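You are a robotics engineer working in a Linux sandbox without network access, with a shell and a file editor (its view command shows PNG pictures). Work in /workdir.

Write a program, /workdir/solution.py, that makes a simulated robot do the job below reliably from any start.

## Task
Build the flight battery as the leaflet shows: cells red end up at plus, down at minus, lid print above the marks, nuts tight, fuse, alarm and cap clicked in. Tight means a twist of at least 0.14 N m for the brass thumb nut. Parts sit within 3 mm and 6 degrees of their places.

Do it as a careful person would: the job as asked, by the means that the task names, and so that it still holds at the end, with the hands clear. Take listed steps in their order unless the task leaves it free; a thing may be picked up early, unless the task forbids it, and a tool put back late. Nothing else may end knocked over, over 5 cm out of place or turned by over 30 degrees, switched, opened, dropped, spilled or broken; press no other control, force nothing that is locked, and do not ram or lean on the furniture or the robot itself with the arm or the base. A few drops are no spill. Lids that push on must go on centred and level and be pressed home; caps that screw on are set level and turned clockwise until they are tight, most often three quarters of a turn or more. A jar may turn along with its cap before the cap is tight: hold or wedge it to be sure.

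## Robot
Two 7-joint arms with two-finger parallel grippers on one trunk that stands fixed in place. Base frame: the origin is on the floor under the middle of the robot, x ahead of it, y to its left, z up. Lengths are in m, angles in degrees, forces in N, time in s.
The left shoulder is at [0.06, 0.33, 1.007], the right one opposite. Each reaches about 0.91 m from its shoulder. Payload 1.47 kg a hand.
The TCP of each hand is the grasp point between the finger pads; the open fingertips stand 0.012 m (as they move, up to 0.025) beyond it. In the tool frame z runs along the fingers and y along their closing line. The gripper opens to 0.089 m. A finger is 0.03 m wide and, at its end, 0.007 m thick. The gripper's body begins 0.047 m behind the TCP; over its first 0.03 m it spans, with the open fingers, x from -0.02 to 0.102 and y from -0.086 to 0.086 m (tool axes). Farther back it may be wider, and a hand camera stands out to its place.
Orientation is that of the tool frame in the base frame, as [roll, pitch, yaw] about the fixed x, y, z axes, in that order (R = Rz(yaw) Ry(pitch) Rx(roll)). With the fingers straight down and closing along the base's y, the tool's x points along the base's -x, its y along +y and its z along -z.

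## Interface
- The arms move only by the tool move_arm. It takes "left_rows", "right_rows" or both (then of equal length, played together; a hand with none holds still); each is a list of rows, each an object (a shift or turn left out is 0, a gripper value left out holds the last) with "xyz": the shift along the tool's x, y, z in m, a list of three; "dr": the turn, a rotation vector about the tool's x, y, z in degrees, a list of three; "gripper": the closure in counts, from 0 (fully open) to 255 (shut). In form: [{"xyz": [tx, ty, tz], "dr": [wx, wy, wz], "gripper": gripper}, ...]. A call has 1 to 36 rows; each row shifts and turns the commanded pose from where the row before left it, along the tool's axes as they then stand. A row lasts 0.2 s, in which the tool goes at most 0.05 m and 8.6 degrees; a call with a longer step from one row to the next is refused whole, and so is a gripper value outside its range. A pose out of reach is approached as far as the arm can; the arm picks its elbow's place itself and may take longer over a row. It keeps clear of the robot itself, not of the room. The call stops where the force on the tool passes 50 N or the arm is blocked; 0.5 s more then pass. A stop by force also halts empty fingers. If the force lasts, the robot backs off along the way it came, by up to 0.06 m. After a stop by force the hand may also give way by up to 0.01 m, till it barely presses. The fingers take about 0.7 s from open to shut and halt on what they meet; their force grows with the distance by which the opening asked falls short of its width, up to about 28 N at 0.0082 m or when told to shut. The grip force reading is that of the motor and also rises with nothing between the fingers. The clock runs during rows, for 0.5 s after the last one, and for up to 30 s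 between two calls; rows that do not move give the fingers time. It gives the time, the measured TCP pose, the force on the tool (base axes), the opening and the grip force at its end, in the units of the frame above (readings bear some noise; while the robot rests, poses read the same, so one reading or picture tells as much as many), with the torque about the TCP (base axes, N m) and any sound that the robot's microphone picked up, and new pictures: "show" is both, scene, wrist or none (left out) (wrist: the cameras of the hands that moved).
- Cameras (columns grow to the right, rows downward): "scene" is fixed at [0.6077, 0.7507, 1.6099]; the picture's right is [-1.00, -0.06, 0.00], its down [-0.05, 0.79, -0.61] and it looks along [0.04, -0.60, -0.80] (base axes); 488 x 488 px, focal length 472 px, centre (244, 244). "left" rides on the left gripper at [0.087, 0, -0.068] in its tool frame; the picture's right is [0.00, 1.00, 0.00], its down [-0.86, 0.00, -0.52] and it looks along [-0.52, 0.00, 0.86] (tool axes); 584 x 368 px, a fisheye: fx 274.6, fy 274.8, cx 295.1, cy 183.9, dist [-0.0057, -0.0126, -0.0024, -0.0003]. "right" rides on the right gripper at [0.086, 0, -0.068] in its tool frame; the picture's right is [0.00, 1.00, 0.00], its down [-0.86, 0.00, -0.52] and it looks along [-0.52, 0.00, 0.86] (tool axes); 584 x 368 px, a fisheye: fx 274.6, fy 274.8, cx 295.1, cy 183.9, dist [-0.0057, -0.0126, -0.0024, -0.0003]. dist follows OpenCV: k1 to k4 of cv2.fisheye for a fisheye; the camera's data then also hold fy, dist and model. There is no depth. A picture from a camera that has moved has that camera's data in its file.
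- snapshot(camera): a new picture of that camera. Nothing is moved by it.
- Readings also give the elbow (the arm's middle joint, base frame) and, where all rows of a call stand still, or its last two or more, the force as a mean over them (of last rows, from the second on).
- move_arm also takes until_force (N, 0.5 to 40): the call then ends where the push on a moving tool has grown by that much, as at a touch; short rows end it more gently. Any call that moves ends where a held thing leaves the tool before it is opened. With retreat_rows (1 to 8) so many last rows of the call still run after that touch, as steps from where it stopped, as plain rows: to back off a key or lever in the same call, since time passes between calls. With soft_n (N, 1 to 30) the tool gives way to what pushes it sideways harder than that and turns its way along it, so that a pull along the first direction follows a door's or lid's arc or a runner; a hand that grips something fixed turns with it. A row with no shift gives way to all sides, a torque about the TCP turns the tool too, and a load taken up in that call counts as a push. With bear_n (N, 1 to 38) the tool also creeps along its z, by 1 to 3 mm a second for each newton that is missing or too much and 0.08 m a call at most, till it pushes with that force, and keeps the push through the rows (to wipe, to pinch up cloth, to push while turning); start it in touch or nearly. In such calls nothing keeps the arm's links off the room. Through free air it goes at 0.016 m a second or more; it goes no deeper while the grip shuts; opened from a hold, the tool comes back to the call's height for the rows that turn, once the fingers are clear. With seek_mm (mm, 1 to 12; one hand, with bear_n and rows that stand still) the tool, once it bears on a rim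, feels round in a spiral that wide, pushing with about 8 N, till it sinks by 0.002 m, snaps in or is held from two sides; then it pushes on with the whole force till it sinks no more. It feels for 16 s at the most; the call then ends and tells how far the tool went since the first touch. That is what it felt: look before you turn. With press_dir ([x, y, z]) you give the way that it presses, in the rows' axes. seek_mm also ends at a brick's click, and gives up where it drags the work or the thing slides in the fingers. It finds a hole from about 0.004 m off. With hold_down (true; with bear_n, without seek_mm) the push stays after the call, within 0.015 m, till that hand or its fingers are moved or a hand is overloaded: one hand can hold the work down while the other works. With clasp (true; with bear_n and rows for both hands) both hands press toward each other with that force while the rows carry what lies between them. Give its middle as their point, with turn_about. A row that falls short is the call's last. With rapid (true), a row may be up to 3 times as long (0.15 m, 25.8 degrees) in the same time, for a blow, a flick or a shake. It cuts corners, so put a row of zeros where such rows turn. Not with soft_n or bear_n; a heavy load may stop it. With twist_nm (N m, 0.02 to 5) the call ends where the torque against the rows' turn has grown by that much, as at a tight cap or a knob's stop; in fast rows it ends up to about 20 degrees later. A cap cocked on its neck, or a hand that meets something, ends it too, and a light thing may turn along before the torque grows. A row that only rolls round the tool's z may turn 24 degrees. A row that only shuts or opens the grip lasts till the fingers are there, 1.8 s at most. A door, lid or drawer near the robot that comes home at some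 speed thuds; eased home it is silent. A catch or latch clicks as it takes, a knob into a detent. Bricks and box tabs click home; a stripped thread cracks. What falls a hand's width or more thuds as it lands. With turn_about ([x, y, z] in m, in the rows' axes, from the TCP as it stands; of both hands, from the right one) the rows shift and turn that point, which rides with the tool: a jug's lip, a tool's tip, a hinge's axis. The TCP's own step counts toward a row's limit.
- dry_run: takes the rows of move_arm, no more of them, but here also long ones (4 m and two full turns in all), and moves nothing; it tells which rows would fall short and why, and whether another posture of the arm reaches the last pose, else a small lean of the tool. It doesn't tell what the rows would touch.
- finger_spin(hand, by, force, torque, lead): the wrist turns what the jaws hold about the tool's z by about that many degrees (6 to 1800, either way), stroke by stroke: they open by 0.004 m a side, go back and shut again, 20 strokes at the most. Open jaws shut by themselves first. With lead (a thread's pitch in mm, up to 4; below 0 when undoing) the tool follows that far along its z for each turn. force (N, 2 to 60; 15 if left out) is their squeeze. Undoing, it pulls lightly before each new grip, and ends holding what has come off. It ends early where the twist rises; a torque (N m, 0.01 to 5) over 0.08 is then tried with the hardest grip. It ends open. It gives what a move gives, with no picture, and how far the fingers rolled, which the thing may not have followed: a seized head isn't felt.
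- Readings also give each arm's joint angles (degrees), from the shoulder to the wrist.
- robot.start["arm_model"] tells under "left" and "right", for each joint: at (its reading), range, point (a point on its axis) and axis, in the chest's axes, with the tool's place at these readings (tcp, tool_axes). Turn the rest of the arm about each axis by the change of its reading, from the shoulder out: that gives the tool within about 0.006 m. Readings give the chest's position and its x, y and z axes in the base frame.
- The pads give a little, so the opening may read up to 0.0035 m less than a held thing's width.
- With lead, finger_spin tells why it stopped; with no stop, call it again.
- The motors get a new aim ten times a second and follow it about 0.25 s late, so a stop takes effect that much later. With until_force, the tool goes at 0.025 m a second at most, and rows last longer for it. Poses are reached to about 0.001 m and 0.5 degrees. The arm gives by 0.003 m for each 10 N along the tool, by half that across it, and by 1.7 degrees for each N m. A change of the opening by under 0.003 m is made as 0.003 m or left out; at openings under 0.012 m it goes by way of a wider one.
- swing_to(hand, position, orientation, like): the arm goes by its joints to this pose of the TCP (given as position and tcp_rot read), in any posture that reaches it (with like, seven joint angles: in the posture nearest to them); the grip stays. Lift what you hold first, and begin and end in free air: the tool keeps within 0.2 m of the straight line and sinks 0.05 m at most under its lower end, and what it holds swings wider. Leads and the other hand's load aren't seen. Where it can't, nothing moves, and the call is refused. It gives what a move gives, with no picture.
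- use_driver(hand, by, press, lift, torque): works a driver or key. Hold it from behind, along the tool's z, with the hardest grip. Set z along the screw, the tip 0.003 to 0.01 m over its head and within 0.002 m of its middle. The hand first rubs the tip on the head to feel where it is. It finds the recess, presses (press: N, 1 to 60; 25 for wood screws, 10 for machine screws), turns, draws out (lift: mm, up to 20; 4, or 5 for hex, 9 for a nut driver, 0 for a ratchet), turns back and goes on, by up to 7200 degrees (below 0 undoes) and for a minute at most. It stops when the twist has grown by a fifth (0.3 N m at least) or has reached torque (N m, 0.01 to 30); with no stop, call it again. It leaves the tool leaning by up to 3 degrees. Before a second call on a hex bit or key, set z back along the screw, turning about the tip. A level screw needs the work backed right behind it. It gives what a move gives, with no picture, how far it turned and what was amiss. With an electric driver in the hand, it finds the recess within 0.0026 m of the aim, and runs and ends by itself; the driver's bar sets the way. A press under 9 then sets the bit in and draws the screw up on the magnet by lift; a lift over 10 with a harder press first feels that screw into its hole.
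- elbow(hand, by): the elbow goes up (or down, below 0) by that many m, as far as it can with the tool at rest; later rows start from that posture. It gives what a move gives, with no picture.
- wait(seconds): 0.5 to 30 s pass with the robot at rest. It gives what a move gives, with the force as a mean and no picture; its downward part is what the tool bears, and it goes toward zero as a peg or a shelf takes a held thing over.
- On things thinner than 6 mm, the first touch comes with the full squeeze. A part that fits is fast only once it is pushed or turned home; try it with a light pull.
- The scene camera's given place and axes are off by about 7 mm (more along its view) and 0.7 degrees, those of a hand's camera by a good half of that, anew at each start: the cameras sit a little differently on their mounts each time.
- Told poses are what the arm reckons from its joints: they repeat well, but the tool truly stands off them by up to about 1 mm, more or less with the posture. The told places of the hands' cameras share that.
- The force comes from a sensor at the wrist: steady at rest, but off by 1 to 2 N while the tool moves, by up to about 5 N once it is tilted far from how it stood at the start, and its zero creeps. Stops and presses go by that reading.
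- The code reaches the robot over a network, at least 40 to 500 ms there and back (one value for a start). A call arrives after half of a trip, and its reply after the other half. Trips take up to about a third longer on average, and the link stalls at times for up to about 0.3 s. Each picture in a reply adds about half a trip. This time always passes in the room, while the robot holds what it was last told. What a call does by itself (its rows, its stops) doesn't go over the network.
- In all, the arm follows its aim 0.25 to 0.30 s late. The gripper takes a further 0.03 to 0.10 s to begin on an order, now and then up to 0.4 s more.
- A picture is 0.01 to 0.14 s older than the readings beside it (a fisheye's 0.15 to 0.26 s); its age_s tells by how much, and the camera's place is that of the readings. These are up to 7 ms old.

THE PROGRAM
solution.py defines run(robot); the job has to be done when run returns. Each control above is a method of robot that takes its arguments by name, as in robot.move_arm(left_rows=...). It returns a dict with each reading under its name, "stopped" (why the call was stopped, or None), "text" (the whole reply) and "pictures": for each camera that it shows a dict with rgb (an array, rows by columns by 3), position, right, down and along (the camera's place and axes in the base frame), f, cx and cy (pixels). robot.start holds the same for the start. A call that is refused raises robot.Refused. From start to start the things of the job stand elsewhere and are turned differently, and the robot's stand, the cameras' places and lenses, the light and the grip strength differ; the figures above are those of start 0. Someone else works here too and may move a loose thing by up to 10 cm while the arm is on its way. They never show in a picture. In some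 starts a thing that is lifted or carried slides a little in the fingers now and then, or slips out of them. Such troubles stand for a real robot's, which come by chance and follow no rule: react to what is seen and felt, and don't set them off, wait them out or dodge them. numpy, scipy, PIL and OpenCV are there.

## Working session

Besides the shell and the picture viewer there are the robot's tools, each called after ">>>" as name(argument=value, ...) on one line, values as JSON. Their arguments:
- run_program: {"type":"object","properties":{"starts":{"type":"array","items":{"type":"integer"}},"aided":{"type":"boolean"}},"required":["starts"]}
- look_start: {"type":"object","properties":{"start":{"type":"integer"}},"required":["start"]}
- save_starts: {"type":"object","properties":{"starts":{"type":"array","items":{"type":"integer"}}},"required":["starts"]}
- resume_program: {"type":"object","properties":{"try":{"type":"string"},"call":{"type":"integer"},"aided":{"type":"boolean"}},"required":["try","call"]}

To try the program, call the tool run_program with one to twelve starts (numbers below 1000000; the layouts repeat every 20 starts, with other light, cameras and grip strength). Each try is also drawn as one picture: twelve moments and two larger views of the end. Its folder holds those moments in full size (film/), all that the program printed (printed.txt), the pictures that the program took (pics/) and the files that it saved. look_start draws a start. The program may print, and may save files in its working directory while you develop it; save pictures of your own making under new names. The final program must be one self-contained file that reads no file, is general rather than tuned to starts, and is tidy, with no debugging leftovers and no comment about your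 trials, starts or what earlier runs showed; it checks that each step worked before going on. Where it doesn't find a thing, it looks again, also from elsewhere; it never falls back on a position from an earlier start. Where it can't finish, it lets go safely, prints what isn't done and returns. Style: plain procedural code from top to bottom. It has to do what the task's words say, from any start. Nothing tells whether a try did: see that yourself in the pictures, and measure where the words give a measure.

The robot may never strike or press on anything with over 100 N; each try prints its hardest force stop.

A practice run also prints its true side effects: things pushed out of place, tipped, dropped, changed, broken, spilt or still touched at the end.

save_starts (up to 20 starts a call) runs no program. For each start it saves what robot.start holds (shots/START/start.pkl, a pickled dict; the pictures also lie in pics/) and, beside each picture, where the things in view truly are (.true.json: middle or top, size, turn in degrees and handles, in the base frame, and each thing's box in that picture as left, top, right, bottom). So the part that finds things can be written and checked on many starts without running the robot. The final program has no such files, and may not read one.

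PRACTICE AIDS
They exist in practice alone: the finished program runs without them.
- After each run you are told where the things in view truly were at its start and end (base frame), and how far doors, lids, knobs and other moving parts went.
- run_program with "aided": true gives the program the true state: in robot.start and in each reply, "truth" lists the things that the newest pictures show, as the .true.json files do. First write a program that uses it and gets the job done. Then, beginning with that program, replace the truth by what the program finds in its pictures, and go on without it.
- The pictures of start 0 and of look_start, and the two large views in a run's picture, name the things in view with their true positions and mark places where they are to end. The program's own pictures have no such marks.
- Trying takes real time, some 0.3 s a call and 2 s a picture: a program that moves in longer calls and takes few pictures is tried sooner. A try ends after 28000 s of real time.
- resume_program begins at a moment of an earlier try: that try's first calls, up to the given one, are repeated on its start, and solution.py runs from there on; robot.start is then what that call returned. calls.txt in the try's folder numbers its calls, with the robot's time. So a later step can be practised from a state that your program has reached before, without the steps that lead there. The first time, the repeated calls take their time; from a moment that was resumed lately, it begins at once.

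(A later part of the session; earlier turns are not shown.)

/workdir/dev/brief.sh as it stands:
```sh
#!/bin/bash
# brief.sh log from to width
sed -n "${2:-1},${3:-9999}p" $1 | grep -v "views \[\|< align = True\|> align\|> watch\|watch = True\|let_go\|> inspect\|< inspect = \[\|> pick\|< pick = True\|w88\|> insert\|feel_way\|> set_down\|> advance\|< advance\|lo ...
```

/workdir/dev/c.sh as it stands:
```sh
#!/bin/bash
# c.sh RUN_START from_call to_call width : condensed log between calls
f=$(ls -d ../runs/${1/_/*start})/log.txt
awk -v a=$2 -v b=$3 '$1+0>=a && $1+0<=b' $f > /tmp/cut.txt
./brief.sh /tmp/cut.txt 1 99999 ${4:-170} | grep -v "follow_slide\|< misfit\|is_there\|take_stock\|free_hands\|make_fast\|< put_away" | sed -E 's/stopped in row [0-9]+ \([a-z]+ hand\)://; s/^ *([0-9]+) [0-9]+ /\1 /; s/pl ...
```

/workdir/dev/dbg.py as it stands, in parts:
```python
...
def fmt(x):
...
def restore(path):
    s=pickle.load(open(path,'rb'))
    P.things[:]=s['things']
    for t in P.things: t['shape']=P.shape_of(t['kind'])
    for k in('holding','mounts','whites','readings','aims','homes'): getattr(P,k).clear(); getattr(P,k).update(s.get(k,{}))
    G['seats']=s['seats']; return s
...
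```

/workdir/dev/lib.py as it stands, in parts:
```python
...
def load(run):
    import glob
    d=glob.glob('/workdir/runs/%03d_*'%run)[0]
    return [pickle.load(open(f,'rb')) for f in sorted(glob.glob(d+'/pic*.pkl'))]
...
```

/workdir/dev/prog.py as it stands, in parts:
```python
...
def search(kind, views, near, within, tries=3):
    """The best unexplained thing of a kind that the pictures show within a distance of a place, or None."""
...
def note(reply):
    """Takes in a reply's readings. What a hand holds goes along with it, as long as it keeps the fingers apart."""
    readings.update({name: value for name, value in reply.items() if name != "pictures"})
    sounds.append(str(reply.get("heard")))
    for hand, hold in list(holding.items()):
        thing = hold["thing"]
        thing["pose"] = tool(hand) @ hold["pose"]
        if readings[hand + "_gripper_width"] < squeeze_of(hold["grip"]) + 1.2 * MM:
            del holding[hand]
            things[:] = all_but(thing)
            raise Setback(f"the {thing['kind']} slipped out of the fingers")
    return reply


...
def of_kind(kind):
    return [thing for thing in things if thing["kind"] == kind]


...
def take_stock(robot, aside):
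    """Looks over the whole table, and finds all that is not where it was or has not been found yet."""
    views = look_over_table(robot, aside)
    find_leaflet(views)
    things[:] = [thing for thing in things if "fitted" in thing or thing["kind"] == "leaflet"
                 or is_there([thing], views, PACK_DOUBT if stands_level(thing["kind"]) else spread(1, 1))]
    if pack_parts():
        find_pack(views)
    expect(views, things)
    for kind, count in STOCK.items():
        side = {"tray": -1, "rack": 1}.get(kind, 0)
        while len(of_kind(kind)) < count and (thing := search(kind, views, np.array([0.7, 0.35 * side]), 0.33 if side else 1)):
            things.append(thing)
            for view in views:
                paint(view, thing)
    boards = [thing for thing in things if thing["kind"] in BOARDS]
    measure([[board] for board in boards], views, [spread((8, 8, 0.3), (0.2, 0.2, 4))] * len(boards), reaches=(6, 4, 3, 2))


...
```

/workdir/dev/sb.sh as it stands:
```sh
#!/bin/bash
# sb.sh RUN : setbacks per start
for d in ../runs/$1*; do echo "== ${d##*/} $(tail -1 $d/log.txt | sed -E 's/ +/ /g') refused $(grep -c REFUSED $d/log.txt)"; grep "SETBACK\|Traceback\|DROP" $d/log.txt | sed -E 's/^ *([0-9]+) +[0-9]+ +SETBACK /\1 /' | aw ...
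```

>>> run_program(starts=[300,302,303,304,307,309,310,311,314,315])

```text
start 300: the program ran to its end; ended at 1291 s after 842 calls; force stops 0; side effects: none; picture: runs/031_start300/film.png
truly, at the start (base frame, m): pack base middle [0.683, 0.018, 0.8], turned -68.0 degrees; blue cell middle [0.625, 0.528, 0.775], turned 42.0 degrees; blue cell middle [0.558, 0.271, 0.783], turned -96.0 degrees; blue cell middle [0.623, 0.264, 0.783], turned -96.0 degrees; blue cell middle [0.629, 0.324, 0.783], turned -96.0 degrees; blue cell middle [0.552, 0.211, 0.783], turned -96.0 degrees; blue cell middle [0.617, 0.205, 0.783], turned -96.0 degrees; side panel middle [0.713, 0.255, 0.793], turned -96.0 degrees; side panel middle [0.783, 0.249, 0.793], turned -96.0 degrees; cell grid middle [0.74, -0.294, 0.76], turned -92.0 degrees; copper link middle [0.699, -0.125, 0.748], turned -2.0 degrees; copper link middle [0.52, 0.017, 0.748], turned 70.0 degrees; copper link middle [0.495, -0.24, 0.748], turned 99.0 degrees; pack lid middle [0.854, -0.308, 0.756], turned 111.0 degrees; brass thumb nut middle [0.605, -0.338, 0.755], turned -132.0 degrees; brass thumb nut middle [0.546, -0.423, 0.75], turned -2.0 degrees
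truly, at the end (base frame, m): pack base middle [0.605, 0.001, 0.8], turned -90.0 degrees; blue cell middle [0.605, -0.037, 0.781], turned 57.0 degrees; blue cell middle [0.605, 0.038, 0.781], turned -126.0 degrees; blue cell middle [0.605, 0.013, 0.781], turned -66.0 degrees; blue cell middle [0.605, -0.062, 0.781], turned -65.0 degrees; blue cell middle [0.605, 0.063, 0.781], turned -66.0 degrees; blue cell middle [0.605, -0.012, 0.781], turned -125.0 degrees; side panel middle [0.514, 0.038, 0.741], turned -89.0 degrees; side panel middle [0.783, 0.249, 0.793], turned -96.0 degrees; cell grid middle [0.606, 0.0, 0.823], turned -90.0 degrees; copper link middle [0.605, -0.05, 0.824], turned -90.0 degrees; copper link middle [0.605, 0.0, 0.824], turned 90.0 degrees; copper link middle [0.605, 0.05, 0.824], turned 90.0 degrees; pack lid middle [0.854, -0.308, 0.756], turned 111.0 degrees; brass thumb nut middle [0.605, -0.338, 0.755], turned -132.0 degrees; brass thumb nut middle [0.546, -0.423, 0.75], turned -2.0 degrees
Not done: it does not get any further. Still to fit: 1 lid, 2 panel, 1 fuse, 1 cap, 2 nut, 1 alarm.

start 302: the program ran to its end; ended at 1592 s after 986 calls; force stops 0; side effects: pack side0 on the floor; picture: runs/031_start302/film.png
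truly, at the start (base frame, m): pack base middle [0.633, 0.082, 0.8], turned -27.0 degrees; blue cell middle [0.634, 0.525, 0.775], turned -120.0 degrees; blue cell middle [0.572, 0.285, 0.783], turned -84.0 degrees; blue cell middle [0.637, 0.292, 0.783], turned -84.0 degrees; blue cell middle [0.63, 0.352, 0.783], turned -84.0 degrees; blue cell middle [0.548, 0.229, 0.783], turned -8.0 degrees; blue cell middle [0.643, 0.233, 0.783], turned -84.0 degrees; side panel middle [0.727, 0.302, 0.793], turned -84.0 degrees; side panel middle [0.796, 0.309, 0.793], turned -84.0 degrees; cell grid middle [0.723, -0.384, 0.76], turned 103.0 degrees; copper link middle [0.592, -0.406, 0.748], turned -77.0 degrees; copper link middle [0.564, -0.277, 0.756], turned -39.0 degrees; copper link middle [0.849, -0.281, 0.748], turned 53.0 degrees; pack lid middle [0.795, -0.25, 0.758], turned -90.0 degrees; brass thumb nut middle [0.524, -0.132, 0.747], turned -63.0 degrees; brass thumb nut middle [0.498, -0.256, 0.747], turned -77.0 degrees
truly, at the end (base frame, m): pack base middle [0.561, 0.015, 0.8], turned -100.0 degrees; side panel middle [0.499, -0.203, 0.001], turned 104.0 degrees; side panel middle [0.545, 0.017, 0.791], turned -100.0 degrees; cell grid middle [0.561, 0.014, 0.823], turned 80.0 degrees; copper link middle [0.562, 0.015, 0.824], turned -100.0 degrees; copper link middle [0.57, 0.064, 0.824], turned -100.0 degrees; copper link middle [0.552, -0.035, 0.824], turned 80.0 degrees; pack lid middle [0.795, -0.25, 0.758], turned -90.0 degrees; brass thumb nut middle [0.524, -0.132, 0.747], turned -63.0 degrees; brass thumb nut middle [0.498, -0.256, 0.747], turned -77.0 degrees; blade fuse middle [0.654, -0.301, 0.752], turned -164.0 degrees; voltage alarm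 middle [0.63, -0.082, 0.747], turned -162.0 degrees; dust cap middle [0.654, -0.239, 0.754], turned -89.0 degrees; cell rack middle [0.626, 0.305, 0.755], turned -83.0 degrees; fittings board middle [0.68, -0.25, 0.748], turned -90.0 degrees
Not done: no loose panel is to be seen. Still to fit: 1 lid, 1 panel, 1 fuse, 1 cap, 2 nut, 1 alarm.

start 303: the program ran to its end; ended at 2038 s after 1218 calls; force stops 0; side effects: pack side0 on the floor; picture: runs/031_start303/film.png
truly, at the start (base frame, m): pack base middle [0.706, -0.051, 0.8], turned 3.0 degrees; blue cell middle [0.685, 0.402, 0.775], turned 64.0 degrees; blue cell middle [0.57, 0.24, 0.783], turned -90.0 degrees; blue cell middle [0.635, 0.24, 0.783], turned -90.0 degrees; blue cell middle [0.635, 0.3, 0.783], turned -90.0 degrees; blue cell middle [0.628, 0.062, 0.775], turned 98.0 degrees; blue cell middle [0.635, 0.18, 0.783], turned -90.0 degrees; side panel middle [0.726, 0.24, 0.793], turned -90.0 degrees; side panel middle [0.796, 0.24, 0.793], turned -90.0 degrees; cell grid middle [0.791, -0.36, 0.76], turned -85.0 degrees; copper link middle [0.68, -0.506, 0.753], turned 41.0 degrees; copper link middle [0.552, -0.046, 0.748], turned 148.0 degrees; copper link middle [0.658, -0.137, 0.748], turned 1.0 degrees; pack lid middle [0.856, -0.354, 0.758], turned -85.0 degrees; brass thumb nut middle [0.53, -0.258, 0.747], turned 135.0 degrees; brass thumb nut middle [0.643, -0.436, 0.755], turned 90.0 degrees
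truly, at the end (base frame, m): pack base middle [0.561, 0.0, 0.8], turned -90.0 degrees; blue cell middle [0.561, -0.038, 0.781], turned 94.0 degrees; blue cell middle [0.561, 0.038, 0.781], turned -90.0 degrees; blue cell middle [0.561, 0.013, 0.781], turned -121.0 degrees; blue cell middle [0.561, -0.062, 0.781], turned -120.0 degrees; blue cell middle [0.562, 0.063, 0.781], turned 125.0 degrees; blue cell middle [0.561, -0.012, 0.781], turned -105.0 degrees; side panel middle [0.242, 0.379, 0.001], turned -106.0 degrees; side panel middle [0.545, 0.0, 0.791], turned -90.0 degrees; cell grid middle [0.561, 0.001, 0.823], turned -90.0 degrees; copper link middle [0.561, -0.049, 0.824], turned 90.0 degrees; copper link middle [0.561, 0.051, 0.824], turned 90.0 degrees; copper link middle [0.562, 0.001, 0.824], turned 90.0 degrees; pack lid middle [0.856, -0.354, 0.758], turned -85.0 degrees; brass thumb nut middle [0.53, -0.258, 0.747], turned 135.0 degrees; brass thumb nut middle [0.643, -0.436, 0.755], turned 90.0 degrees
Not done: no loose panel is to be seen. Still to fit: 1 lid, 1 panel, 1 fuse, 1 cap, 2 nut, 1 alarm.

start 304: the program ran to its end; ended at 1730 s after 1090 calls; force stops 0; side effects: none; picture: runs/031_start304/film.png
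truly, at the start (base frame, m): pack base middle [0.691, 0.022, 0.8], turned -176.0 degrees; blue cell middle [0.552, 0.377, 0.783], turned 132.0 degrees; blue cell middle [0.577, 0.279, 0.783], turned -93.0 degrees; blue cell middle [0.642, 0.275, 0.783], turned -93.0 degrees; blue cell middle [0.645, 0.335, 0.783], turned -93.0 degrees; blue cell middle [0.573, 0.219, 0.783], turned -93.0 degrees; blue cell middle [0.638, 0.216, 0.783], turned -93.0 degrees; side panel middle [0.733, 0.27, 0.793], turned -93.0 degrees; side panel middle [0.802, 0.266, 0.793], turned -93.0 degrees; cell grid middle [0.712, -0.282, 0.76], turned -101.0 degrees; copper link middle [0.844, 0.099, 0.748], turned -12.0 degrees; copper link middle [0.739, -0.429, 0.748], turned 161.0 degrees; copper link middle [0.539, -0.137, 0.754], turned 18.0 degrees; pack lid middle [0.831, -0.242, 0.758], turned -122.0 degrees; brass thumb nut middle [0.511, -0.236, 0.747], turned -98.0 degrees; brass thumb nut middle [0.546, -0.306, 0.755], turned -73.0 degrees
truly, at the end (base frame, m): pack base middle [0.561, 0.03, 0.8], turned -100.0 degrees; blue cell middle [0.572, 0.091, 0.781], turned 155.0 degrees; blue cell middle [0.567, 0.066, 0.781], turned -72.0 degrees; blue cell middle [0.554, -0.007, 0.781], turned -75.0 degrees; blue cell middle [0.55, -0.033, 0.781], turned -73.0 degrees; blue cell middle [0.563, 0.041, 0.781], turned -59.0 degrees; blue cell middle [0.559, 0.017, 0.781], turned -58.0 degrees; side panel middle [0.733, 0.27, 0.793], turned -93.0 degrees; side panel middle [0.802, 0.266, 0.793], turned -93.0 degrees; cell grid middle [0.561, 0.03, 0.823], turned -100.0 degrees; copper link middle [0.562, 0.03, 0.824], turned -100.0 degrees; copper link middle [0.67, 0.001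, 0.745], turned -80.0 degrees; copper link middle [0.57, 0.079, 0.824], turned 80.0 degrees; pack lid middle [0.835, -0.242, 0.758], turned -122.0 degrees; brass thumb nut middle [0.511, -0.236, 0.747], turned -98.0 degrees; brass thumb nut middle [0.55, -0.307, 0.755], turned -73.0 degrees
Not done: it does not get any further. Still to fit: 1 lid, 2 panel, 1 fuse, 1 cap, 1 link, 2 nut, 1 alarm.

start 307: the program ran to its end; ended at 3240 s after 1642 calls; force stops 0; side effects: none; picture: runs/031_start307/film.png
truly, at the start (base frame, m): pack base middle [0.623, 0.088, 0.8], turned 177.0 degrees; blue cell middle [0.567, 0.41, 0.75], turned -94.0 degrees; blue cell middle [0.634, 0.339, 0.783], turned -96.0 degrees; blue cell middle [0.698, 0.332, 0.783], turned -96.0 degrees; blue cell middle [0.705, 0.392, 0.783], turned -96.0 degrees; blue cell middle [0.581, 0.172, 0.775], turned 56.0 degrees; blue cell middle [0.692, 0.273, 0.783], turned -96.0 degrees; side panel middle [0.789, 0.323, 0.793], turned -96.0 degrees; side panel middle [0.858, 0.316, 0.793], turned -96.0 degrees; cell grid middle [0.753, -0.211, 0.76], turned -78.0 degrees; copper link middle [0.547, -0.098, 0.745], turned 32.0 degrees; copper link middle [0.595, -0.031, 0.748], turned -4.0 degrees; copper link middle [0.573, -0.366, 0.753], turned -119.0 degrees; pack lid middle [0.817, -0.197, 0.758], turned -78.0 degrees; brass thumb nut middle [0.51, -0.252, 0.747], turned 177.0 degrees; brass thumb nut middle [0.567, -0.313, 0.75], turned -70.0 degrees
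truly, at the end (base frame, m): pack base middle [0.62, 0.044, 0.8], turned 133.0 degrees; blue cell middle [0.577, 0.089, 0.781], turned -68.0 degrees; side panel middle [0.608, 0.033, 0.791], turned -47.0 degrees; side panel middle [0.631, 0.055, 0.791], turned -47.0 degrees; cell grid middle [0.62, 0.044, 0.823], turned 133.0 degrees; pack lid middle [0.62, 0.043, 0.846], turned 133.0 degrees; brass thumb nut middle [0.68, -0.022, 0.855], turned 43.0 degrees; brass thumb nut middle [0.559, 0.109, 0.855], turned -92.0 degrees; blade fuse middle [0.648, 0.015, 0.866], turned 133.0 degrees; voltage alarm middle [0.62, 0.043, 0.864], turned 134.0 degrees; dust cap middle [0.593, 0.072, 0.861], turned 133.0 degrees; cell rack middle [0.743, 0.329, 0.755], turned -96.0 degrees

start 309: the program ran to its end; ended at 1520 s after 1048 calls; force stops 0; side effects: pack side1 on the floor; picture: runs/031_start309/film.png
truly, at the start (base frame, m): pack base middle [0.69, 0.041, 0.8], turned -136.0 degrees; blue cell middle [0.667, 0.501, 0.775], turned -67.0 degrees; blue cell middle [0.62, 0.284, 0.783], turned -80.0 degrees; blue cell middle [0.683, 0.296, 0.783], turned -80.0 degrees; blue cell middle [0.673, 0.355, 0.783], turned -80.0 degrees; blue cell middle [0.63, 0.225, 0.783], turned -80.0 degrees; blue cell middle [0.694, 0.237, 0.783], turned -80.0 degrees; side panel middle [0.773, 0.313, 0.793], turned -80.0 degrees; side panel middle [0.842, 0.325, 0.793], turned -80.0 degrees; cell grid middle [0.695, -0.291, 0.76], turned -91.0 degrees; copper link middle [0.527, 0.074, 0.748], turned -36.0 degrees; copper link middle [0.621, -0.434, 0.745], turned 2.0 degrees; copper link middle [0.766, -0.072, 0.748], turned -9.0 degrees; pack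 lid middle [0.76, -0.292, 0.758], turned -91.0 degrees; brass thumb nut middle [0.524, -0.052, 0.747], turned -52.0 degrees; brass thumb nut middle [0.504, -0.362, 0.755], turned 119.0 degrees
truly, at the end (base frame, m): pack base middle [0.621, -0.003, 0.8], turned -90.0 degrees; blue cell middle [0.62, -0.065, 0.781], turned -50.0 degrees; side panel middle [0.604, -0.003, 0.791], turned -90.0 degrees; side panel middle [0.258, 0.125, 0.001], turned 116.0 degrees; cell grid middle [0.621, -0.003, 0.823], turned -90.0 degrees; copper link middle [0.621, 0.047, 0.824], turned -90.0 degrees; copper link middle [0.62, -0.053, 0.824], turned 90.0 degrees; copper link middle [0.621, -0.003, 0.824], turned 90.0 degrees; pack lid middle [0.761, -0.292, 0.758], turned -91.0 degrees; brass thumb nut middle [0.522, -0.051, 0.747], turned -51.0 degrees; brass thumb nut middle [0.505, -0.362, 0.755], turned 119.0 degrees; blade fuse middle [0.56, -0.336, 0.752], turned -104.0 degrees; voltage alarm middle [0.56, -0.156, 0.752], turned -49.0 degrees; dust cap middle [0.614, -0.225, 0.754], turned 124.0 degrees; cell rack middle [0.623, 0.305, 0.755], turned -79.0 degrees; fittings board middle [0.646, -0.29, 0.748], turned -91.0 degrees
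Not done: no loose panel is to be seen. Still to fit: 1 lid, 1 panel, 1 fuse, 1 cap, 2 nut, 1 alarm.

start 310: the program ran to its end; ended at 1375 s after 947 calls; force stops 0; side effects: none; picture: runs/031_start310/film.png
truly, at the start (base frame, m): pack base middle [0.681, -0.031, 0.8], turned -176.0 degrees; blue cell middle [0.524, 0.228, 0.775], turned -39.0 degrees; blue cell middle [0.62, 0.212, 0.783], turned -74.0 degrees; blue cell middle [0.682, 0.231, 0.783], turned -74.0 degrees; blue cell middle [0.666, 0.288, 0.783], turned -74.0 degrees; blue cell middle [0.606, 0.15, 0.783], turned 46.0 degrees; blue cell middle [0.699, 0.173, 0.783], turned -74.0 degrees; side panel middle [0.77, 0.256, 0.793], turned -74.0 degrees; side panel middle [0.837, 0.275, 0.793], turned -74.0 degrees; cell grid middle [0.719, -0.256, 0.76], turned -86.0 degrees; copper link middle [0.846, -0.024, 0.748], turned 134.0 degrees; copper link middle [0.889, -0.252, 0.748], turned 37.0 degrees; copper link middle [0.591, -0.502, 0.748], turned 160.0 degrees; pack lid middle [0.771, -0.248, 0.758], turned -86.0 degrees; brass thumb nut middle [0.548, -0.252, 0.755], turned 150.0 degrees; brass thumb nut middle [0.575, -0.351, 0.755], turned -3.0 degrees
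truly, at the end (base frame, m): pack base middle [0.575, -0.003, 0.8], turned -90.0 degrees; blue cell middle [0.576, 0.06, 0.781], turned -9.0 degrees; blue cell middle [0.575, 0.034, 0.781], turned -89.0 degrees; blue cell middle [0.575, -0.041, 0.781], turned -44.0 degrees; blue cell middle [0.575, -0.016, 0.781], turned -44.0 degrees; blue cell middle [0.575, 0.01, 0.781], turned 75.0 degrees; blue cell middle [0.575, -0.065, 0.781], turned -93.0 degrees; side panel middle [0.77, 0.256, 0.793], turned -74.0 degrees; side panel middle [0.837, 0.275, 0.793], turned -74.0 degrees; cell grid middle [0.575, -0.003, 0.823], turned -90.0 degrees; copper link middle [0.846, -0.024, 0.748], turned 134.0 degrees; copper link middle [0.889, -0.252, 0.748], turned 37.0 degrees; copper link middle [0.576, 0.047, 0.824], turned 89.0 degrees; pack lid middle [0.763, -0.248, 0.758], turned -86.0 degrees; brass thumb nut middle [0.548, -0.252, 0.755], turned 150.0 degrees; brass thumb nut middle [0.575, -0.351, 0.755], turned -3.0 degrees
Not done: no camera gets near the link. Still to fit: 1 lid, 2 panel, 1 fuse, 1 cap, 2 link, 2 nut, 1 alarm.

start 311: the program ran to its end; ended at 1070 s after 585 calls; force stops 0; side effects: none; picture: runs/031_start311/film.png
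truly, at the start (base frame, m): pack base middle [0.684, -0.04, 0.8], turned 12.0 degrees; blue cell middle [0.511, 0.325, 0.775], turned 117.0 degrees; blue cell middle [0.555, 0.173, 0.783], turned -88.0 degrees; blue cell middle [0.62, 0.175, 0.783], turned -88.0 degrees; blue cell middle [0.618, 0.235, 0.783], turned -88.0 degrees; blue cell middle [0.557, 0.113, 0.783], turned -88.0 degrees; blue cell middle [0.622, 0.115, 0.783], turned -88.0 degrees; side panel middle [0.711, 0.178, 0.793], turned -88.0 degrees; side panel middle [0.781, 0.18, 0.793], turned -88.0 degrees; cell grid middle [0.77, -0.286, 0.76], turned -89.0 degrees; copper link middle [0.53, 0.017, 0.748], turned 30.0 degrees; copper link middle [0.536, -0.11, 0.748], turned 5.0 degrees; copper link middle [0.507, -0.236, 0.748], turned 106.0 degrees; pack lid middle [0.895, -0.337, 0.75], turned 90.0 degrees; brass thumb nut middle [0.608, -0.323, 0.755], turned -87.0 degrees; brass thumb nut middle [0.512, -0.394, 0.747], turned -45.0 degrees
truly, at the end (base frame, m): pack base middle [0.635, -0.044, 0.8], turned 90.0 degrees; blue cell middle [0.636, -0.106, 0.781], turned 87.0 degrees; blue cell middle [0.635, -0.081, 0.781], turned -88.0 degrees; blue cell middle [0.636, -0.006, 0.781], turned -118.0 degrees; blue cell middle [0.636, -0.031, 0.781], turned -58.0 degrees; blue cell middle [0.636, -0.056, 0.781], turned -99.0 degrees; blue cell middle [0.636, 0.019, 0.781], turned -104.0 degrees; side panel middle [0.711, 0.178, 0.793], turned -88.0 degrees; side panel middle [0.781, 0.18, 0.793], turned -88.0 degrees; cell grid middle [0.594, 0.28, 0.76], turned -3.0 degrees; copper link middle [0.53, 0.017, 0.748], turned 30.0 degrees; copper link middle [0.536, -0.11, 0.748], turned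 5.0 degrees; copper link middle [0.507, -0.236, 0.748], turned 106.0 degrees; pack lid middle [0.895, -0.337, 0.75], turned 90.0 degrees; brass thumb nut middle [0.609, -0.323, 0.755], turned -87.0 degrees; brass thumb nut middle [0.512, -0.394, 0.747], turned -45.0 degrees
Not done: the grid cannot be set down. Still to fit: 1 lid, 2 panel, 1 grid, 1 fuse, 1 cap, 3 link, 2 nut, 1 alarm.

start 314: the program ran to its end; ended at 2187 s after 1313 calls; force stops 0; side effects: none; picture: runs/031_start314/film.png
truly, at the start (base frame, m): pack base middle [0.587, 0.012, 0.8], turned -89.0 degrees; blue cell middle [0.521, 0.502, 0.775], turned 35.0 degrees; blue cell middle [0.62, 0.406, 0.783], turned -102.0 degrees; blue cell middle [0.684, 0.392, 0.783], turned -102.0 degrees; blue cell middle [0.696, 0.451, 0.783], turned -102.0 degrees; blue cell middle [0.607, 0.347, 0.783], turned -102.0 degrees; blue cell middle [0.671, 0.333, 0.783], turned -102.0 degrees; side panel middle [0.772, 0.373, 0.793], turned -102.0 degrees; side panel middle [0.841, 0.358, 0.793], turned -102.0 degrees; cell grid middle [0.697, 0.025, 0.752], turned 61.0 degrees; copper link middle [0.593, -0.36, 0.756], turned -128.0 degrees; copper link middle [0.729, -0.378, 0.756], turned -165.0 degrees; copper link middle [0.607, -0.437, 0.748], turned -118.0 degrees; pack lid middle [0.845, -0.284, 0.758], turned -70.0 degrees; brass thumb nut middle [0.519, -0.209, 0.747], turned 121.0 degrees; brass thumb nut middle [0.518, -0.344, 0.747], turned 145.0 degrees
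truly, at the end (base frame, m): pack base middle [0.575, 0.017, 0.8], turned -90.0 degrees; side panel middle [0.559, 0.017, 0.791], turned -90.0 degrees; cell grid middle [0.575, 0.018, 0.823], turned 90.0 degrees; pack lid middle [0.575, 0.017, 0.846], turned -90.0 degrees; brass thumb nut middle [0.574, -0.072, 0.855], turned 124.0 degrees; brass thumb nut middle [0.575, 0.106, 0.855], turned 59.0 degrees; blade fuse middle [0.575, 0.058, 0.862], turned 90.0 degrees; voltage alarm middle [0.575, 0.017, 0.864], turned 89.0 degrees; dust cap middle [0.575, -0.022, 0.861], turned 90.0 degrees; cell rack middle [0.726, 0.382, 0.755], turned -102.0 degrees

start 315: the program ran to its end; ended at 2095 s after 1025 calls; force stops 0; side effects: none; picture: runs/031_start315/film.png
truly, at the start (base frame, m): pack base middle [0.653, -0.015, 0.8], turned 170.0 degrees; blue cell middle [0.515, 0.333, 0.75], turned -72.0 degrees; blue cell middle [0.619, 0.255, 0.783], turned -75.0 degrees; blue cell middle [0.705, 0.289, 0.783], turned 99.0 degrees; blue cell middle [0.666, 0.33, 0.783], turned -75.0 degrees; blue cell middle [0.634, 0.197, 0.783], turned -75.0 degrees; blue cell middle [0.697, 0.213, 0.783], turned -75.0 degrees; side panel middle [0.769, 0.295, 0.793], turned -75.0 degrees; side panel middle [0.837, 0.312, 0.793], turned -75.0 degrees; cell grid middle [0.703, -0.429, 0.76], turned -88.0 degrees; copper link middle [0.733, -0.111, 0.748], turned -103.0 degrees; copper link middle [0.525, -0.294, 0.754], turned 17.0 degrees; copper link middle [0.708, -0.182, 0.748], turned 91.0 degrees; pack lid middle [0.795, -0.35, 0.758], turned -90.0 degrees; brass thumb nut middle [0.592, -0.112, 0.747], turned 57.0 degrees; brass thumb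 nut middle [0.56, -0.39, 0.755], turned 180.0 degrees
truly, at the end (base frame, m): pack base middle [0.59, 0.031, 0.8], turned 90.0 degrees; blue cell middle [0.59, 0.068, 0.781], turned -78.0 degrees; blue cell middle [0.59, -0.007, 0.781], turned -45.0 degrees; blue cell middle [0.59, 0.019, 0.781], turned 128.0 degrees; blue cell middle [0.59, 0.043, 0.781], turned -105.0 degrees; blue cell middle [0.59, -0.032, 0.781], turned -34.0 degrees; blue cell middle [0.59, 0.093, 0.781], turned -45.0 degrees; side panel middle [0.672, 0.301, 0.793], turned -76.0 degrees; side panel middle [0.614, 0.029, 0.784], turned -90.0 degrees; cell grid middle [0.59, 0.03, 0.823], turned -90.0 degrees; copper link middle [0.59, 0.081, 0.824], turned -90.0 degrees; copper link middle [0.59, -0.019, 0.824], turned 90.0 degrees; copper link middle [0.59, 0.03, 0.824], turned 90.0 degrees; pack lid middle [0.795, -0.35, 0.758], turned -90.0 degrees; brass thumb nut middle [0.592, -0.112, 0.747], turned 57.0 degrees; brass thumb nut middle [0.56, -0.39, 0.755], turned 180.0 degrees
Not done: no hand gets at the panel. Still to fit: 1 lid, 2 panel, 1 fuse, 1 cap, 2 nut, 1 alarm.
```

```bash
cd /workdir/dev; ./sb.sh 031 | sed -E 's/[0-9]+ +[0-9]+ +DROP/DROP/g; s/ up\[[^]]*\] yaw[-0-9.]*( m[-0-9.]* f[0-9.]*)?//g; s/ slipped out of the fingers/ slip/g; s/ is not where it was/ moved/g' | cut -c1-1100; cat ../runs/031*/printed.txt
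```

```text
== 031_start300  842 1291 END real 910 cpu 145 mem 226 refused 0
 DROP cell[605.5  37.5 780.1];  DROP link[606.4  50.4 889.6]; 468 watch the link slip;  DROP panel[573.1   0.9 844.6]; 647 align the panel slip
== 031_start302  986 1592 END real 1057 cpu 159 mem 232 refused 0
 DROP panel[528.8  17.9 923.6]; 637 watch the panel slip; 728 advance no loose panel is to be seen x10
== 031_start303 1218 2038 END real 1232 cpu 201 mem 227 refused 0
 DROP base[568.5 -34.6 882.1]; 150 set_down the base slip;  DROP cell[561.1  38.  856.9]; 320 offer the cell slip;  DROP grid[729.8   0.1 756.8];  DROP panel[529.1   0.9 924.2]; 814 watch the panel slip; 872 inspect the panel moved; 960 advance no loose panel is to be seen x10
== 031_start304 1090 1730 END real 1172 cpu 222 mem 219 refused 0
 DROP grid[601.2  18.8 898.9]; 432 watch the grid slip; 636 pick the link slip; 928 set_down the link slip
== 031_start307 1642 3240 END real 2012 cpu 235 mem 249 refused 0
 DROP cell[677.2 -19.  856.5]; 144 offer the cell slip;  DROP grid[ 639.1 -449.3  830.5]; 535 offer the grid slip; DROP nut[683.5 -27.6 885. ]; 1040 align the nut slip; DROP cap[593.5  70.9 882.8]; 1573 align the cap slip
== 031_start309 1048 1520 END real 1057 cpu 161 mem 234 refused 0
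 DROP link[620.4  -3.4 833.2];  DROP panel[587.5  -2.6 924.5]; 701 watch the panel slip; 839 grasp the fingers did not close on the panel; 870 advance no loose panel is to be seen x3; 962 inspect the panel moved; 992 advance no loose panel is to be seen x3
== 031_start310  947 1374 END real 965 cpu 165 mem 220 refused 0
396 pick the cell slip; 495 grasp the fingers did not close on the grid x2; 677 inspect no camera gets near the link x10
== 031_start311  585 1070 END real 666 cpu 89 mem 217 refused 0
 DROP grid[635.1 -43.2 878. ]; 476 lower_in the grid slip; 547 grasp the grid moved; 553 put_away the grid cannot be set down x9
== 031_start314 1313 2187 END real 1616 cpu 188 mem 238 refused 0
  DROP base[574.5  15.3 805. ];  DROP link[576.3  68.7 824.1];  DROP panel[559.4  18.1 796.6]; DROP fuse[ 580.8 -420.4  778.7]; 1032 set_down the fuse slip
== 031_start315 1024 2095 END real 1278 cpu 265 mem 237 refused 1
 DROP cell[589.8 -30.  856.4]; 160 offer the cell slip;  DROP panel[621.9  29.5 857.2]; 694 align the panel slip; 740 drag no hand gets at the panel x8
Not done: it does not get any further. Still to fit: 1 lid, 2 panel, 1 fuse, 1 cap, 2 nut, 1 alarm.
Not done: no loose panel is to be seen. Still to fit: 1 lid, 1 panel, 1 fuse, 1 cap, 2 nut, 1 alarm.
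Not done: no loose panel is to be seen. Still to fit: 1 lid, 1 panel, 1 fuse, 1 cap, 2 nut, 1 alarm.
Not done: it does not get any further. Still to fit: 1 lid, 2 panel, 1 fuse, 1 cap, 1 link, 2 nut, 1 alarm.
Not done: no loose panel is to be seen. Still to fit: 1 lid, 1 panel, 1 fuse, 1 cap, 2 nut, 1 alarm.
Not done: no camera gets near the link. Still to fit: 1 lid, 2 panel, 1 fuse, 1 cap, 2 link, 2 nut, 1 alarm.
Not done: the grid cannot be set down. Still to fit: 1 lid, 2 panel, 1 grid, 1 fuse, 1 cap, 3 link, 2 nut, 1 alarm.
Not done: no hand gets at the panel. Still to fit: 1 lid, 2 panel, 1 fuse, 1 cap, 2 nut, 1 alarm.
```

```bash
cd /workdir/dev; ./c.sh 031_310 470 560 150 | grep -v "< height" | head -32; echo ...; ./c.sh 031_310 670 680 190 | head -12; python - <<'EOF'
import dbg
from prog import *
s=dbg.restore('../runs/031_start310/state0677.pkl') if __import__('os').path.exists('../runs/031_start310/state0677.pkl') else None
print([dbg.fmt(t) for t in things if t['kind'] in('leaflet','link')], [dbg.fmt(t['pose']) for t in of_kind('leaflet')])
EOF
```

```text
484 < pt(grid[718.1 -255.9 758.7] up[0. 0.01 1.] yaw-86.1 arr [0.0,0.0] [0.04,-0.0,0.08]) = plan(right c1.0 Y place lean 0 open 44/44)
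484 > grasp(grid[718.1 -255.9 758.7] up[0. 0.01 1.] yaw-86.1 plan(right c1.0 Y place lean 0 open 44/44))
489 m84 grasp grid 429/544 d[0.15 0.64 -0.74] r[0.1 0.2 0.]
489 m85 grasp grid 1832/2281 d[0.17 0.3 -0.33] r[0. -0. 0.]
490 . right [717.9 -255.9 821.7] F [-0.1,-0.4,0.7] w43.9 
492 . right [717.5 -255.6 776.8] F [-0.3,-0.3,0.7] w43.9 
493 . right [718.6 -255.7 774.3] F [-0.9,-1.0,3.9] w43.9 
494 . right [718.6 -255.7 774.3] F [-0.8,-1.0,3.6] w43.9 
495 SETBACK grasp the fingers did not close on the grid
525 > find_pack()
525 < find_pack = None 
535 < pt(grid[718. -256.2 758.7] up[-0. 0.01 1.] yaw-86.1 arr [0.0,0.0] [0.04,-0.0001,0.08]) = plan(right c1.0 Y place lean 0 open 44/
535 > grasp(grid[718. -256.2 758.7] up[-0. 0.01 1.] yaw-86.1 plan(right c1.0 Y place lean 0 open 44/44))
539 m102 grasp grid 425/545 d[0.35 -0.84 -0.6] r[-0.3 0.9 -0.1]
539 m103 grasp grid 1910/2381 d[0.25 -0.59 -0.14] r[-0.1 0.2 -0.1]
540 . right [717. -256.6 821.8] F [-0.2,-0.4,1.0] w43.9 
542 . right [718.7 -256.8 777.7] F [-0.1,-0.7,1.1] w43.9 
543 . right [718.9 -256.9 774.4] F [-1.0,-0.8,5.1] w43.9 
544 . right [718.9 -256.9 774.4] F [-0.9,-0.8,5.1] w43.9 
545 SETBACK grasp the fingers did not close on the grid
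...
670 < height 0.0009 
670 m137 sits link 207/257 d[0.31 -0.02 -0.48] r[-0.2 -1.9 -0.2]; grid 475/579 d[0.09 -0.18 -0.89] r[0. 0. 0.2]
670 < height 0.0004 
670 sits True 
677 SETBACK inspect no camera gets near the link
['link[846.5  -8.2 750.7] up[ 0.3  -0.45 -0.84] yaw119.8 m0.40 f0.89', 'leaflet[ 897.6 -198.6  874.2] up[-0.5   0.    0.87] yaw4.0', 'link[845.7 -14.1 753.1] up[-0.12 -0.19  0.97] yaw-47.2 m0.47 f0.75', 'link[575.3  46.9 823.5] up[0.   0.03 1.  ] yaw-90.6 m0.75 f0.83'] ['P[ 820.3 -204.   740. ] z[0.5  0.03 0.87] x[ 0.86  0.06 -0.5 ]']
```

```bash
cd /workdir/dev; grep -n "seat(fuse" ../runs/031_start307/log.txt | grep "> insert\|> lower_in\|make_fast" | cut -c1-60; n=$(grep "> lower_in.*seat(fuse" ../runs/031_start307/log.txt | head -1 | awk '{print $1}'); ./c.sh 031_307 $n $((n+40)) 190 | head -50
```

```text
1532:1423 2866  > insert(plan(right c6.3 X place lean 35 ope
1544:1435 2885   > lower_in([right,left] seat(fuse [-41.   0
1570:1460 2918  > make_fast(fuse[649.3   9.4 861. ] up[0.   
1435 m224 fuse 260/320 d[-0.51 -0.28 -1.33] r[-0.6 0.9 0.1]; lid 616/726 d[0.15 -0.11 -1.24] r[-0. -0.1 -0.1]
1439 m225 fuse 259/318 d[-0.28 -0.05 -0.29] r[0.2 -0. 0.1]; lid 587/697 d[-0.13 -0.06 -1.18] r[-0. -0.1 -0.]
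1441 . right [631.3 -6.1 884.6] F [0.3,0.4,0.4] w28.8  TOUCH 
1441 < height 0.0065 
1441 > press(right 0.8781 0.0068 26)
1447 . right [631.6 -6.3 883.6] F [-1.3,-0.5,6.0] w28.8 
1448 . right [631.5 -6.3 883.5] F [-1.3,-0.3,7.7] w28.8 
1449 . right [631.5 -6.3 883.4] F [-1.7,-0.6,8.8] w28.8 
1450 . right [631.4 -6.4 883.3] F [-0.7,-0.2,9.7] w28.8 
1451 . right [631.2 -6.3 881.8] F [-0.4,0.3,9.2] w28.8 
1452 . right [631.2 -6.3 881.5] F [-0.6,0.1,10.6] w28.8 
1453 . right [631.5 -6.3 881.] F [-1.5,0.1,11.9] w28.8 
1454 . right [631.5 -6.3 881.] F [-0.5,-0.3,12.0] w28.8 
1455 . right [631.4 -6.4 880.5] F [-0.4,0.2,13.1] w28.8 
1456 . right [631.4 -6.4 880.5] F [-0.3,0.4,13.4] w28.8 
1457 . right [631.5 -6.1 877.4] F [0.4,0.9,10.9] w28.8 heard: snap
1458 < press = -0.0007 
1459 . right [631.7 -6. 877.] F [0.4,0.2,-0.6] w44.9 
1474 < pt(alarm[612.8 -114.2 754.] up[0.02 -1. 0.01] yaw-93.4 arr [0.0,0.0] [0.0,0.0,0.036]) = plan(right c5.3 X place lean 84 open 39/28) 4s
1474 > grasp(alarm[612.8 -114.2 754.] up[0.02 -1. 0.01] yaw-93.4 plan(right c5.3 X place lean 84 open 39/28))
```

```bash
cd /workdir/dev; awk '$1>=1459' ../runs/031_start307/log.txt | grep "measure#.*align\|heard\|SETBACK\|DROP\|press" | cut -c1-170 | head -30; sed -n 31,60p show.py
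```

```text
1490 2976    . swing_to right [606.3  26.6 948.6] F [0.1, 0.9, -0.9] T [0.03, -0.08, -0.04] w24.0  heard: pop
1509 3007    > press(right 0.8775 0.0043 26)
1524 3023     . move_arm right [605.6  28.2 877.1] F [-0.9, -0.4, 14.0] T [0.12, -0.16, 0.0] w24.0  heard: snap
1525 3026    < press = -0.0004 
1571 3113     DROP cap[593.5  70.9 882.8] up[ 0. -0.  1.] yaw-47.0 m0.84 f0.74
1573 3118     SETBACK align the cap slipped out of the fingers
1613 3187   > press_home(cap[593.   72.5 861.8] up[0.02 0.04 1.  ] yaw133.1 m0.65 f0.73 seat(cap [39.  0. 20.]))
1620 3202    > press(left 0.8953 inf 36)
1626 3208     . move_arm left [593.2  72.1 897.1] F [-0.3, 0.7, 10.2] T [-0.09, 0.11, 0.01] w0.0  heard: snap
1627 3210    < press = 0.0018 
1628 3212   < press_home = True 
        v['camera']=v['camera']@twisted(tw); print('view',v['id'],'shift',tw[:3]*1000,np.degrees(tw[3:]))
if __name__=='__main__':
    d=rundir(sys.argv[1]); s=float(sys.argv[2]); r=int(sys.argv[3]); ims=[]
    for a in sys.argv[4:]:
        if a[0]=='m':
            m,V,T=load_meas(d,int(a[1:])); V=[{**v,'camera':c} for v,c in zip(V,m['refined'])] if 'refined' in m else V
            ims+=[overlay(v,T,s,r,middle_of(T[0])) for v in V]
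        else:
            i,_,k=a[1:].partition(':'); v=load_view(d,int(i)); things[:]=[new_thing(*x) for x in v['things']]
            c=min(of_kind(k),key=lambda t:np.linalg.norm(pixels_of(v,middle_of(t))-(292,184))) if k else None
            ims.append(overlay(v,things if a[0]=='v' else [],s,r if k else 0,middle_of(c) if k else np.zeros(3)))
    lib.sheet(ims,max(1,min(len(ims),1400//ims[0].shape[1])))
```

```bash
cd /workdir/dev; awk '$1>=1480 && $1<=1502' ../runs/031_start307/log.txt | cut -c1-200; awk '$1>=1484 && $1<=1494' ../runs/031_start307/calls.txt; grep -h "heard" ../runs/0[23]*/log.txt | sed -E 's/.*heard: ?//' | cut -c1-40 | sort | uniq -c; grep -c . ../runs/031_start307/swings.txt; grep -n True ../runs/031_start307/swings.txt | tail -12
```

```text
1480 2956    . move_arm right [ 627.3 -113.   824. ] F [0.0, 0.0, -0.1] T [0.0, -0.01, 0.02] w40.0  
1482 2960    . move_arm right [ 627.  -113.5  779.9] F [-0.1, 0.2, -0.5] T [-0.03, -0.01, 0.03] w40.0  
1483 2963    . move_arm right [ 626.6 -114.   774.5] F [-0.3, 0.5, -0.6] T [-0.09, -0.03, 0.03] w40.0  
1484 2965    . move_arm right [ 626.7 -114.   774.8] F [-0.1, 0.4, -0.5] T [-0.08, -0.02, 0.03] w24.0  
1484 2967   < grasp = None 
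1486 2970  < pick = None 
1486 2970  > insert(plan(right c5.3 X place lean 84 open 39/28) seat(alarm [ 0.  0. 20.]) P[ 0.  0. 20.] z[0. 0. 1.] x[-1. -0. -0.])
1486 2970   > offer(right seat(alarm [ 0.  0. 20.]) P[ 0.  0. 20.] z[0. 0. 1.] x[-1. -0. -0.])
1490 2976    . swing_to right [606.3  26.6 948.6] F [0.1, 0.9, -0.9] T [0.03, -0.08, -0.04] w24.0  heard: pop
1493 2982    views [(303, 'r')]
1493 2982    measure#228 is_there lid 74/79 d[-1.26  0.95 -0.34] r[-0.  -0.   1.4]
1493 2982    > watch(right seat(alarm [ 0.  0. 20.]) P[ 0.  0. 20.] z[0. 0. 1.] x[-1. -0. -0.])
1495 2990    < watch = True 
1495 2990    > align([right,left] seat(alarm [ 0.  0. 20.]) P[ 0.  0. 20.] z[0. 0. 1.] x[-1. -0. -0.] 0.0230)
1499 2993     views [(304, 'r'), (305, 'l')]
1499 2993     measure#229 measure_held alarm 196/339 d[-1.12 -1.39 -0.93] r[-1.   1.2  0.1]; lid 344/390 d[-0.9   0.47 -0.85] r[-0.  -0.   0.2]
1499 2993     < follow_slide(right) = None 
1499 2993     measure#230 measure_held alarm 215/342 d[-0.24 -0.56 -0.76] r[-1.2  1.2  0.1]; lid 343/390 d[-0.94  0.44 -0.83] r[-0.  -0.   0.2]
1499 2993     < misfit(alarm[619.   39.8 884.7] up[-0.   -0.04  1.  ] yaw-47.2 m0.56 f0.81 P[619.6  41.6 878.2] z[-0.  0.  1.] x[ 0.68 -0.73  0.  ]) = 0.0024 
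1484 2966.7 s move_arm
1485 2968.4 s move_arm
1486 2969.9 s move_arm
1487 2972.4 s move_arm
1488 2974.4 s swing_to
1489 2976.5 s swing_to
1490 2979.1 s swing_to
1491 2980.4 s move_arm
1492 2981.8 s wait
1493 2982.2 s snapshot
1494 2987.7 s swing_to
      1 pop
     22 snap
      6 thud
      5 thud | 
      1 thud, thud, thud
336
255:True [-20.  15.  -4. 160. -37. -48.   6.] [ -4.  20.  -3. 139. -23. -13.  25.] [ -2.  20.  -4. 139. -23. -13.  26.]
256:True [ -2.  20.  -4. 139. -23. -13.  26.] [ 12.  25.  -1. 118.  -8.  22.  45.] [ 12.  25.  -1. 118.  -9.  21.  46.]
257:True [ 12.  25.  -1. 118.  -9.  21.  46.] [28. 30.  0. 97.  7. 56. 65.] [28. 30.  1. 96.  6. 56. 65.]
263:True [  36.   33.    1.   91.   -0.   55. -128.] [  24.   16.    0.   99.   -0.   65. -130.] [  23.   16.    1.   99.   -0.   65. -130.]
292:True [ 21.  52.  -4.  70. -54.  74. 120.] [ 21.  30.  -0.  97. -10.  45. 126.] [ 23.  30.  -1.  97.  -9.  45. 126.]
293:True [ 23.  30.  -1.  97.  -9.  45. 126.] [ 22.   8.   3. 124.  35.  16. 133.] [ 21.   8.   4. 124.  34.  16. 133.]
303:True [20. 32.  1. 73.  1. 80. 24.] [22. 34.  0. 90. -4. 31. 17.] [22. 34.  1. 89. -5. 31. 17.]
304:True [22. 34.  1. 89. -5. 31. 17.] [ 25.  37.   0. 106. -10. -18.  11.] [ 25.  37.  -0. 106. -12. -18.  13.]
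305:True [ 25.  37.  -0. 106. -12. -18.  13.] [ 27.  39.   0. 123. -15. -67.   4.] [-22.  65.  65. 126.  -8. -58. -54.]
316:True [  7.  26.  -1. 101.  -5.  56. -52.] [ 14.  28.  -2. 113. -10.  12. -33.] [ 14.  28.  -2. 112. -10.  13. -33.]
317:True [ 14.  28.  -2. 112. -10.  13. -33.] [ 20.  30.  -3. 125. -15. -31. -14.] [ 19.  30.  -2. 125. -15. -31. -14.]
318:True [ 19.  30.  -2. 125. -15. -31. -14.] [ 26.  32.  -3. 137. -21. -74.   6.] [ 26.  32.  -4. 137. -21. -74.   6.]
```

```bash
cd /workdir/dev; cat > sw.py <<'EOF'
import glob,re,sys,numpy as np
n=[0,0];bad=[]
for pat in sys.argv[1:]:
  for f in sorted(glob.glob('/workdir/runs/%s*/swings.txt'%pat)):
    for l in open(f):
        a,b,c=[np.array(x.split(),float) for x in re.findall(r'\[([^\]]*)\]',l)]; h=l.startswith('True'); n[h]+=1
        if np.abs(b-c).max()>12: bad.append((f.split('/')[3],h,a,b,c))
print(n,len(bad),sum(b[1] for b in bad))
np.set_printoptions(linewidth=200)
for b in bad[:45]: print(b[0][-3:],'H' if b[1] else '-',*[x.astype(int) for x in b[2:]])
EOF
python sw.py 025 031; python - <<'EOF'
import pickle
s=pickle.load(open('/workdir/shots/0/start.pkl','rb')); print(s['arm_model']['right']['range'])
EOF
```

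```text
[3211, 615] 5 2
246 H [ 12  14   0 103   0  63 -47] [18 21  0 91  0 69 -4] [ 15  16   0  99   0  65 -30]
303 - [ 31  -3   3 162   2 -39 -80] [   4   13    9  147   -5  -10 -121] [   5   13    4  146  -18   -9 -109]
307 H [ 25  37   0 106 -12 -18  13] [ 27  39   0 123 -15 -67   4] [-22  65  65 126  -8 -58 -54]
314 - [-28 -25   0 140   9  52 -34] [ 31  -3   0 163   1 -39 -80] [ 18  -4  14 163   0 -39 -79]
314 - [-28 -25   0 140   9  52 -33] [ 35   1   0 158   1 -39 -80] [ 22   1  14 158   2 -39 -81]
[[-175.0, 175.0], [-116.0, 118.0], [-175.0, 175.0], [-3.0, 181.0], [-175.0, 175.0], [-95.0, 178.0], [-175.0, 175.0]]
```

```bash
cd /workdir/dev; cat > zb.py <<'EOF'
import glob,re,sys,numpy as np,collections
nom={'cell':(775,783),'grid':(752.5,760.5),'lid':(750,758),'nut':(747.5,755.5),'link':(748,756),'panel':(792.5,)}
for pat in sys.argv[1:]:
  for d in sorted(glob.glob('/workdir/runs/%s*'%pat)):
    out=collections.defaultdict(list)
    for l in open(d+'/log.txt'):
        m=re.search(r'> pick\((\w+)\[([^\]]*)\] up\[([^\]]*)\].*plan\((\w)',l)
        if m and m[1] in nom and abs(float(m[3].split()[2]))>0.995:
            z=float(m[2].split()[2]); e=min((z-n for n in nom[m[1]]),key=abs); out[m[4]].append(m[1][:2]+'%.1f'%e)
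    print(d[-3:],*['%s: %s'%(h,' '.join(v)) for h,v in sorted(out.items())])
EOF
python zb.py 025 031
```

```text
244 l: ce-1.6 ce-0.7 ce-0.6 ce-1.0 ce-1.1 ce-1.0 li0.2 pa-0.4 pa0.2 li-0.5 r: gr-1.0 li-0.1 li-0.8 nu-1.1 nu-1.2
246 l: ce-0.7 ce-0.4 ce0.4 ce-0.1 ce-0.2 ce-0.1
248 l: ce-0.5 ce-0.3 ce-0.4 ce-0.3 ce-0.2 ce-0.3 li0.6 pa0.4 pa0.4 r: gr-1.8 li-0.4 li-0.5 li3.3 nu-1.4 nu-1.2
253 l: ce-0.8 ce-0.5 ce-1.0 ce-0.8 ce-1.3 ce-1.0 gr-3.2 li0.4 pa-0.5 pa-0.5 li-1.6 r: li0.8 li0.9 li0.3 nu-0.6 nu-0.1
256 l: ce-0.6 ce-0.2 ce-0.1 ce-0.3 ce-0.6 ce-0.1 pa0.7 pa0.7 li-1.4 r: gr-1.9 li-0.6 li-1.5 li-1.3 nu-1.6 nu-1.6
257 l: ce-0.1 ce-0.1 ce-0.1 ce0.1 ce-0.5 ce-0.3 li-0.2 li1.2 pa0.7 pa0.3 r: gr3.5 li-0.5 li-3.3 li-1.7 li1.1 li1.1 li-2.0 li-0.7 nu-1.2 nu-1.6
300 l: ce0.0 ce0.0 ce-0.4 ce-0.2 ce-0.8 ce-0.3 li0.9 pa0.3 r: gr-1.0 li0.3 li0.1
302 l: ce-1.0 ce-0.3 ce-1.1 ce-0.6 ce-0.8 ce-0.4 pa-0.2 pa0.0 r: gr-1.7 li0.0 li-0.3 li-0.3
303 l: ce0.1 ce0.3 ce0.4 ce0.3 ce0.1 ce0.0 gr0.1 pa0.9 pa0.3 r: li-0.8 gr-1.3 li-0.6 li-0.4
304 l: ce0.1 ce-0.2 ce0.0 ce0.8 ce-0.2 ce-0.1 gr0.4 gr0.2 li1.9 r: gr-0.8 li0.2
307 l: ce-0.4 ce-0.8 ce-0.4 ce-0.5 li-1.4 pa1.5 pa0.1 li0.0 nu-2.5 r: ce-0.7 gr-1.8 gr-1.7 gr-1.4 li-1.0 li-1.2 nu-1.4 nu102.9 nu-2.5
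309 l: ce-0.9 ce-0.8 ce-1.7 ce-1.1 ce-1.4 ce-0.9 li-0.1 li0.2 pa-0.1 pa-0.9 r: gr-1.5 li-0.3
310 l: ce-0.7 ce-0.2 ce-0.6 ce-0.5 ce-0.5 ce-0.2 ce-0.5 r: gr-1.8 gr-1.8 gr-1.7 li-0.5
311 l: ce-0.5 ce0.5 ce-0.1 ce0.3 gr44.7 r: ce0.7 ce0.2 gr-1.9
314 l: ce-0.8 ce-0.7 ce-0.6 ce-0.6 ce-0.5 ce-0.3 pa0.6 pa0.3 li0.1 r: gr-0.9 li0.0 li0.1 li0.2 nu-1.1 nu-1.0
315 l: ce-0.7 ce-0.6 ce-0.5 ce-0.3 ce0.1 pa0.1 r: gr-1.0 li-0.4 li0.0
```

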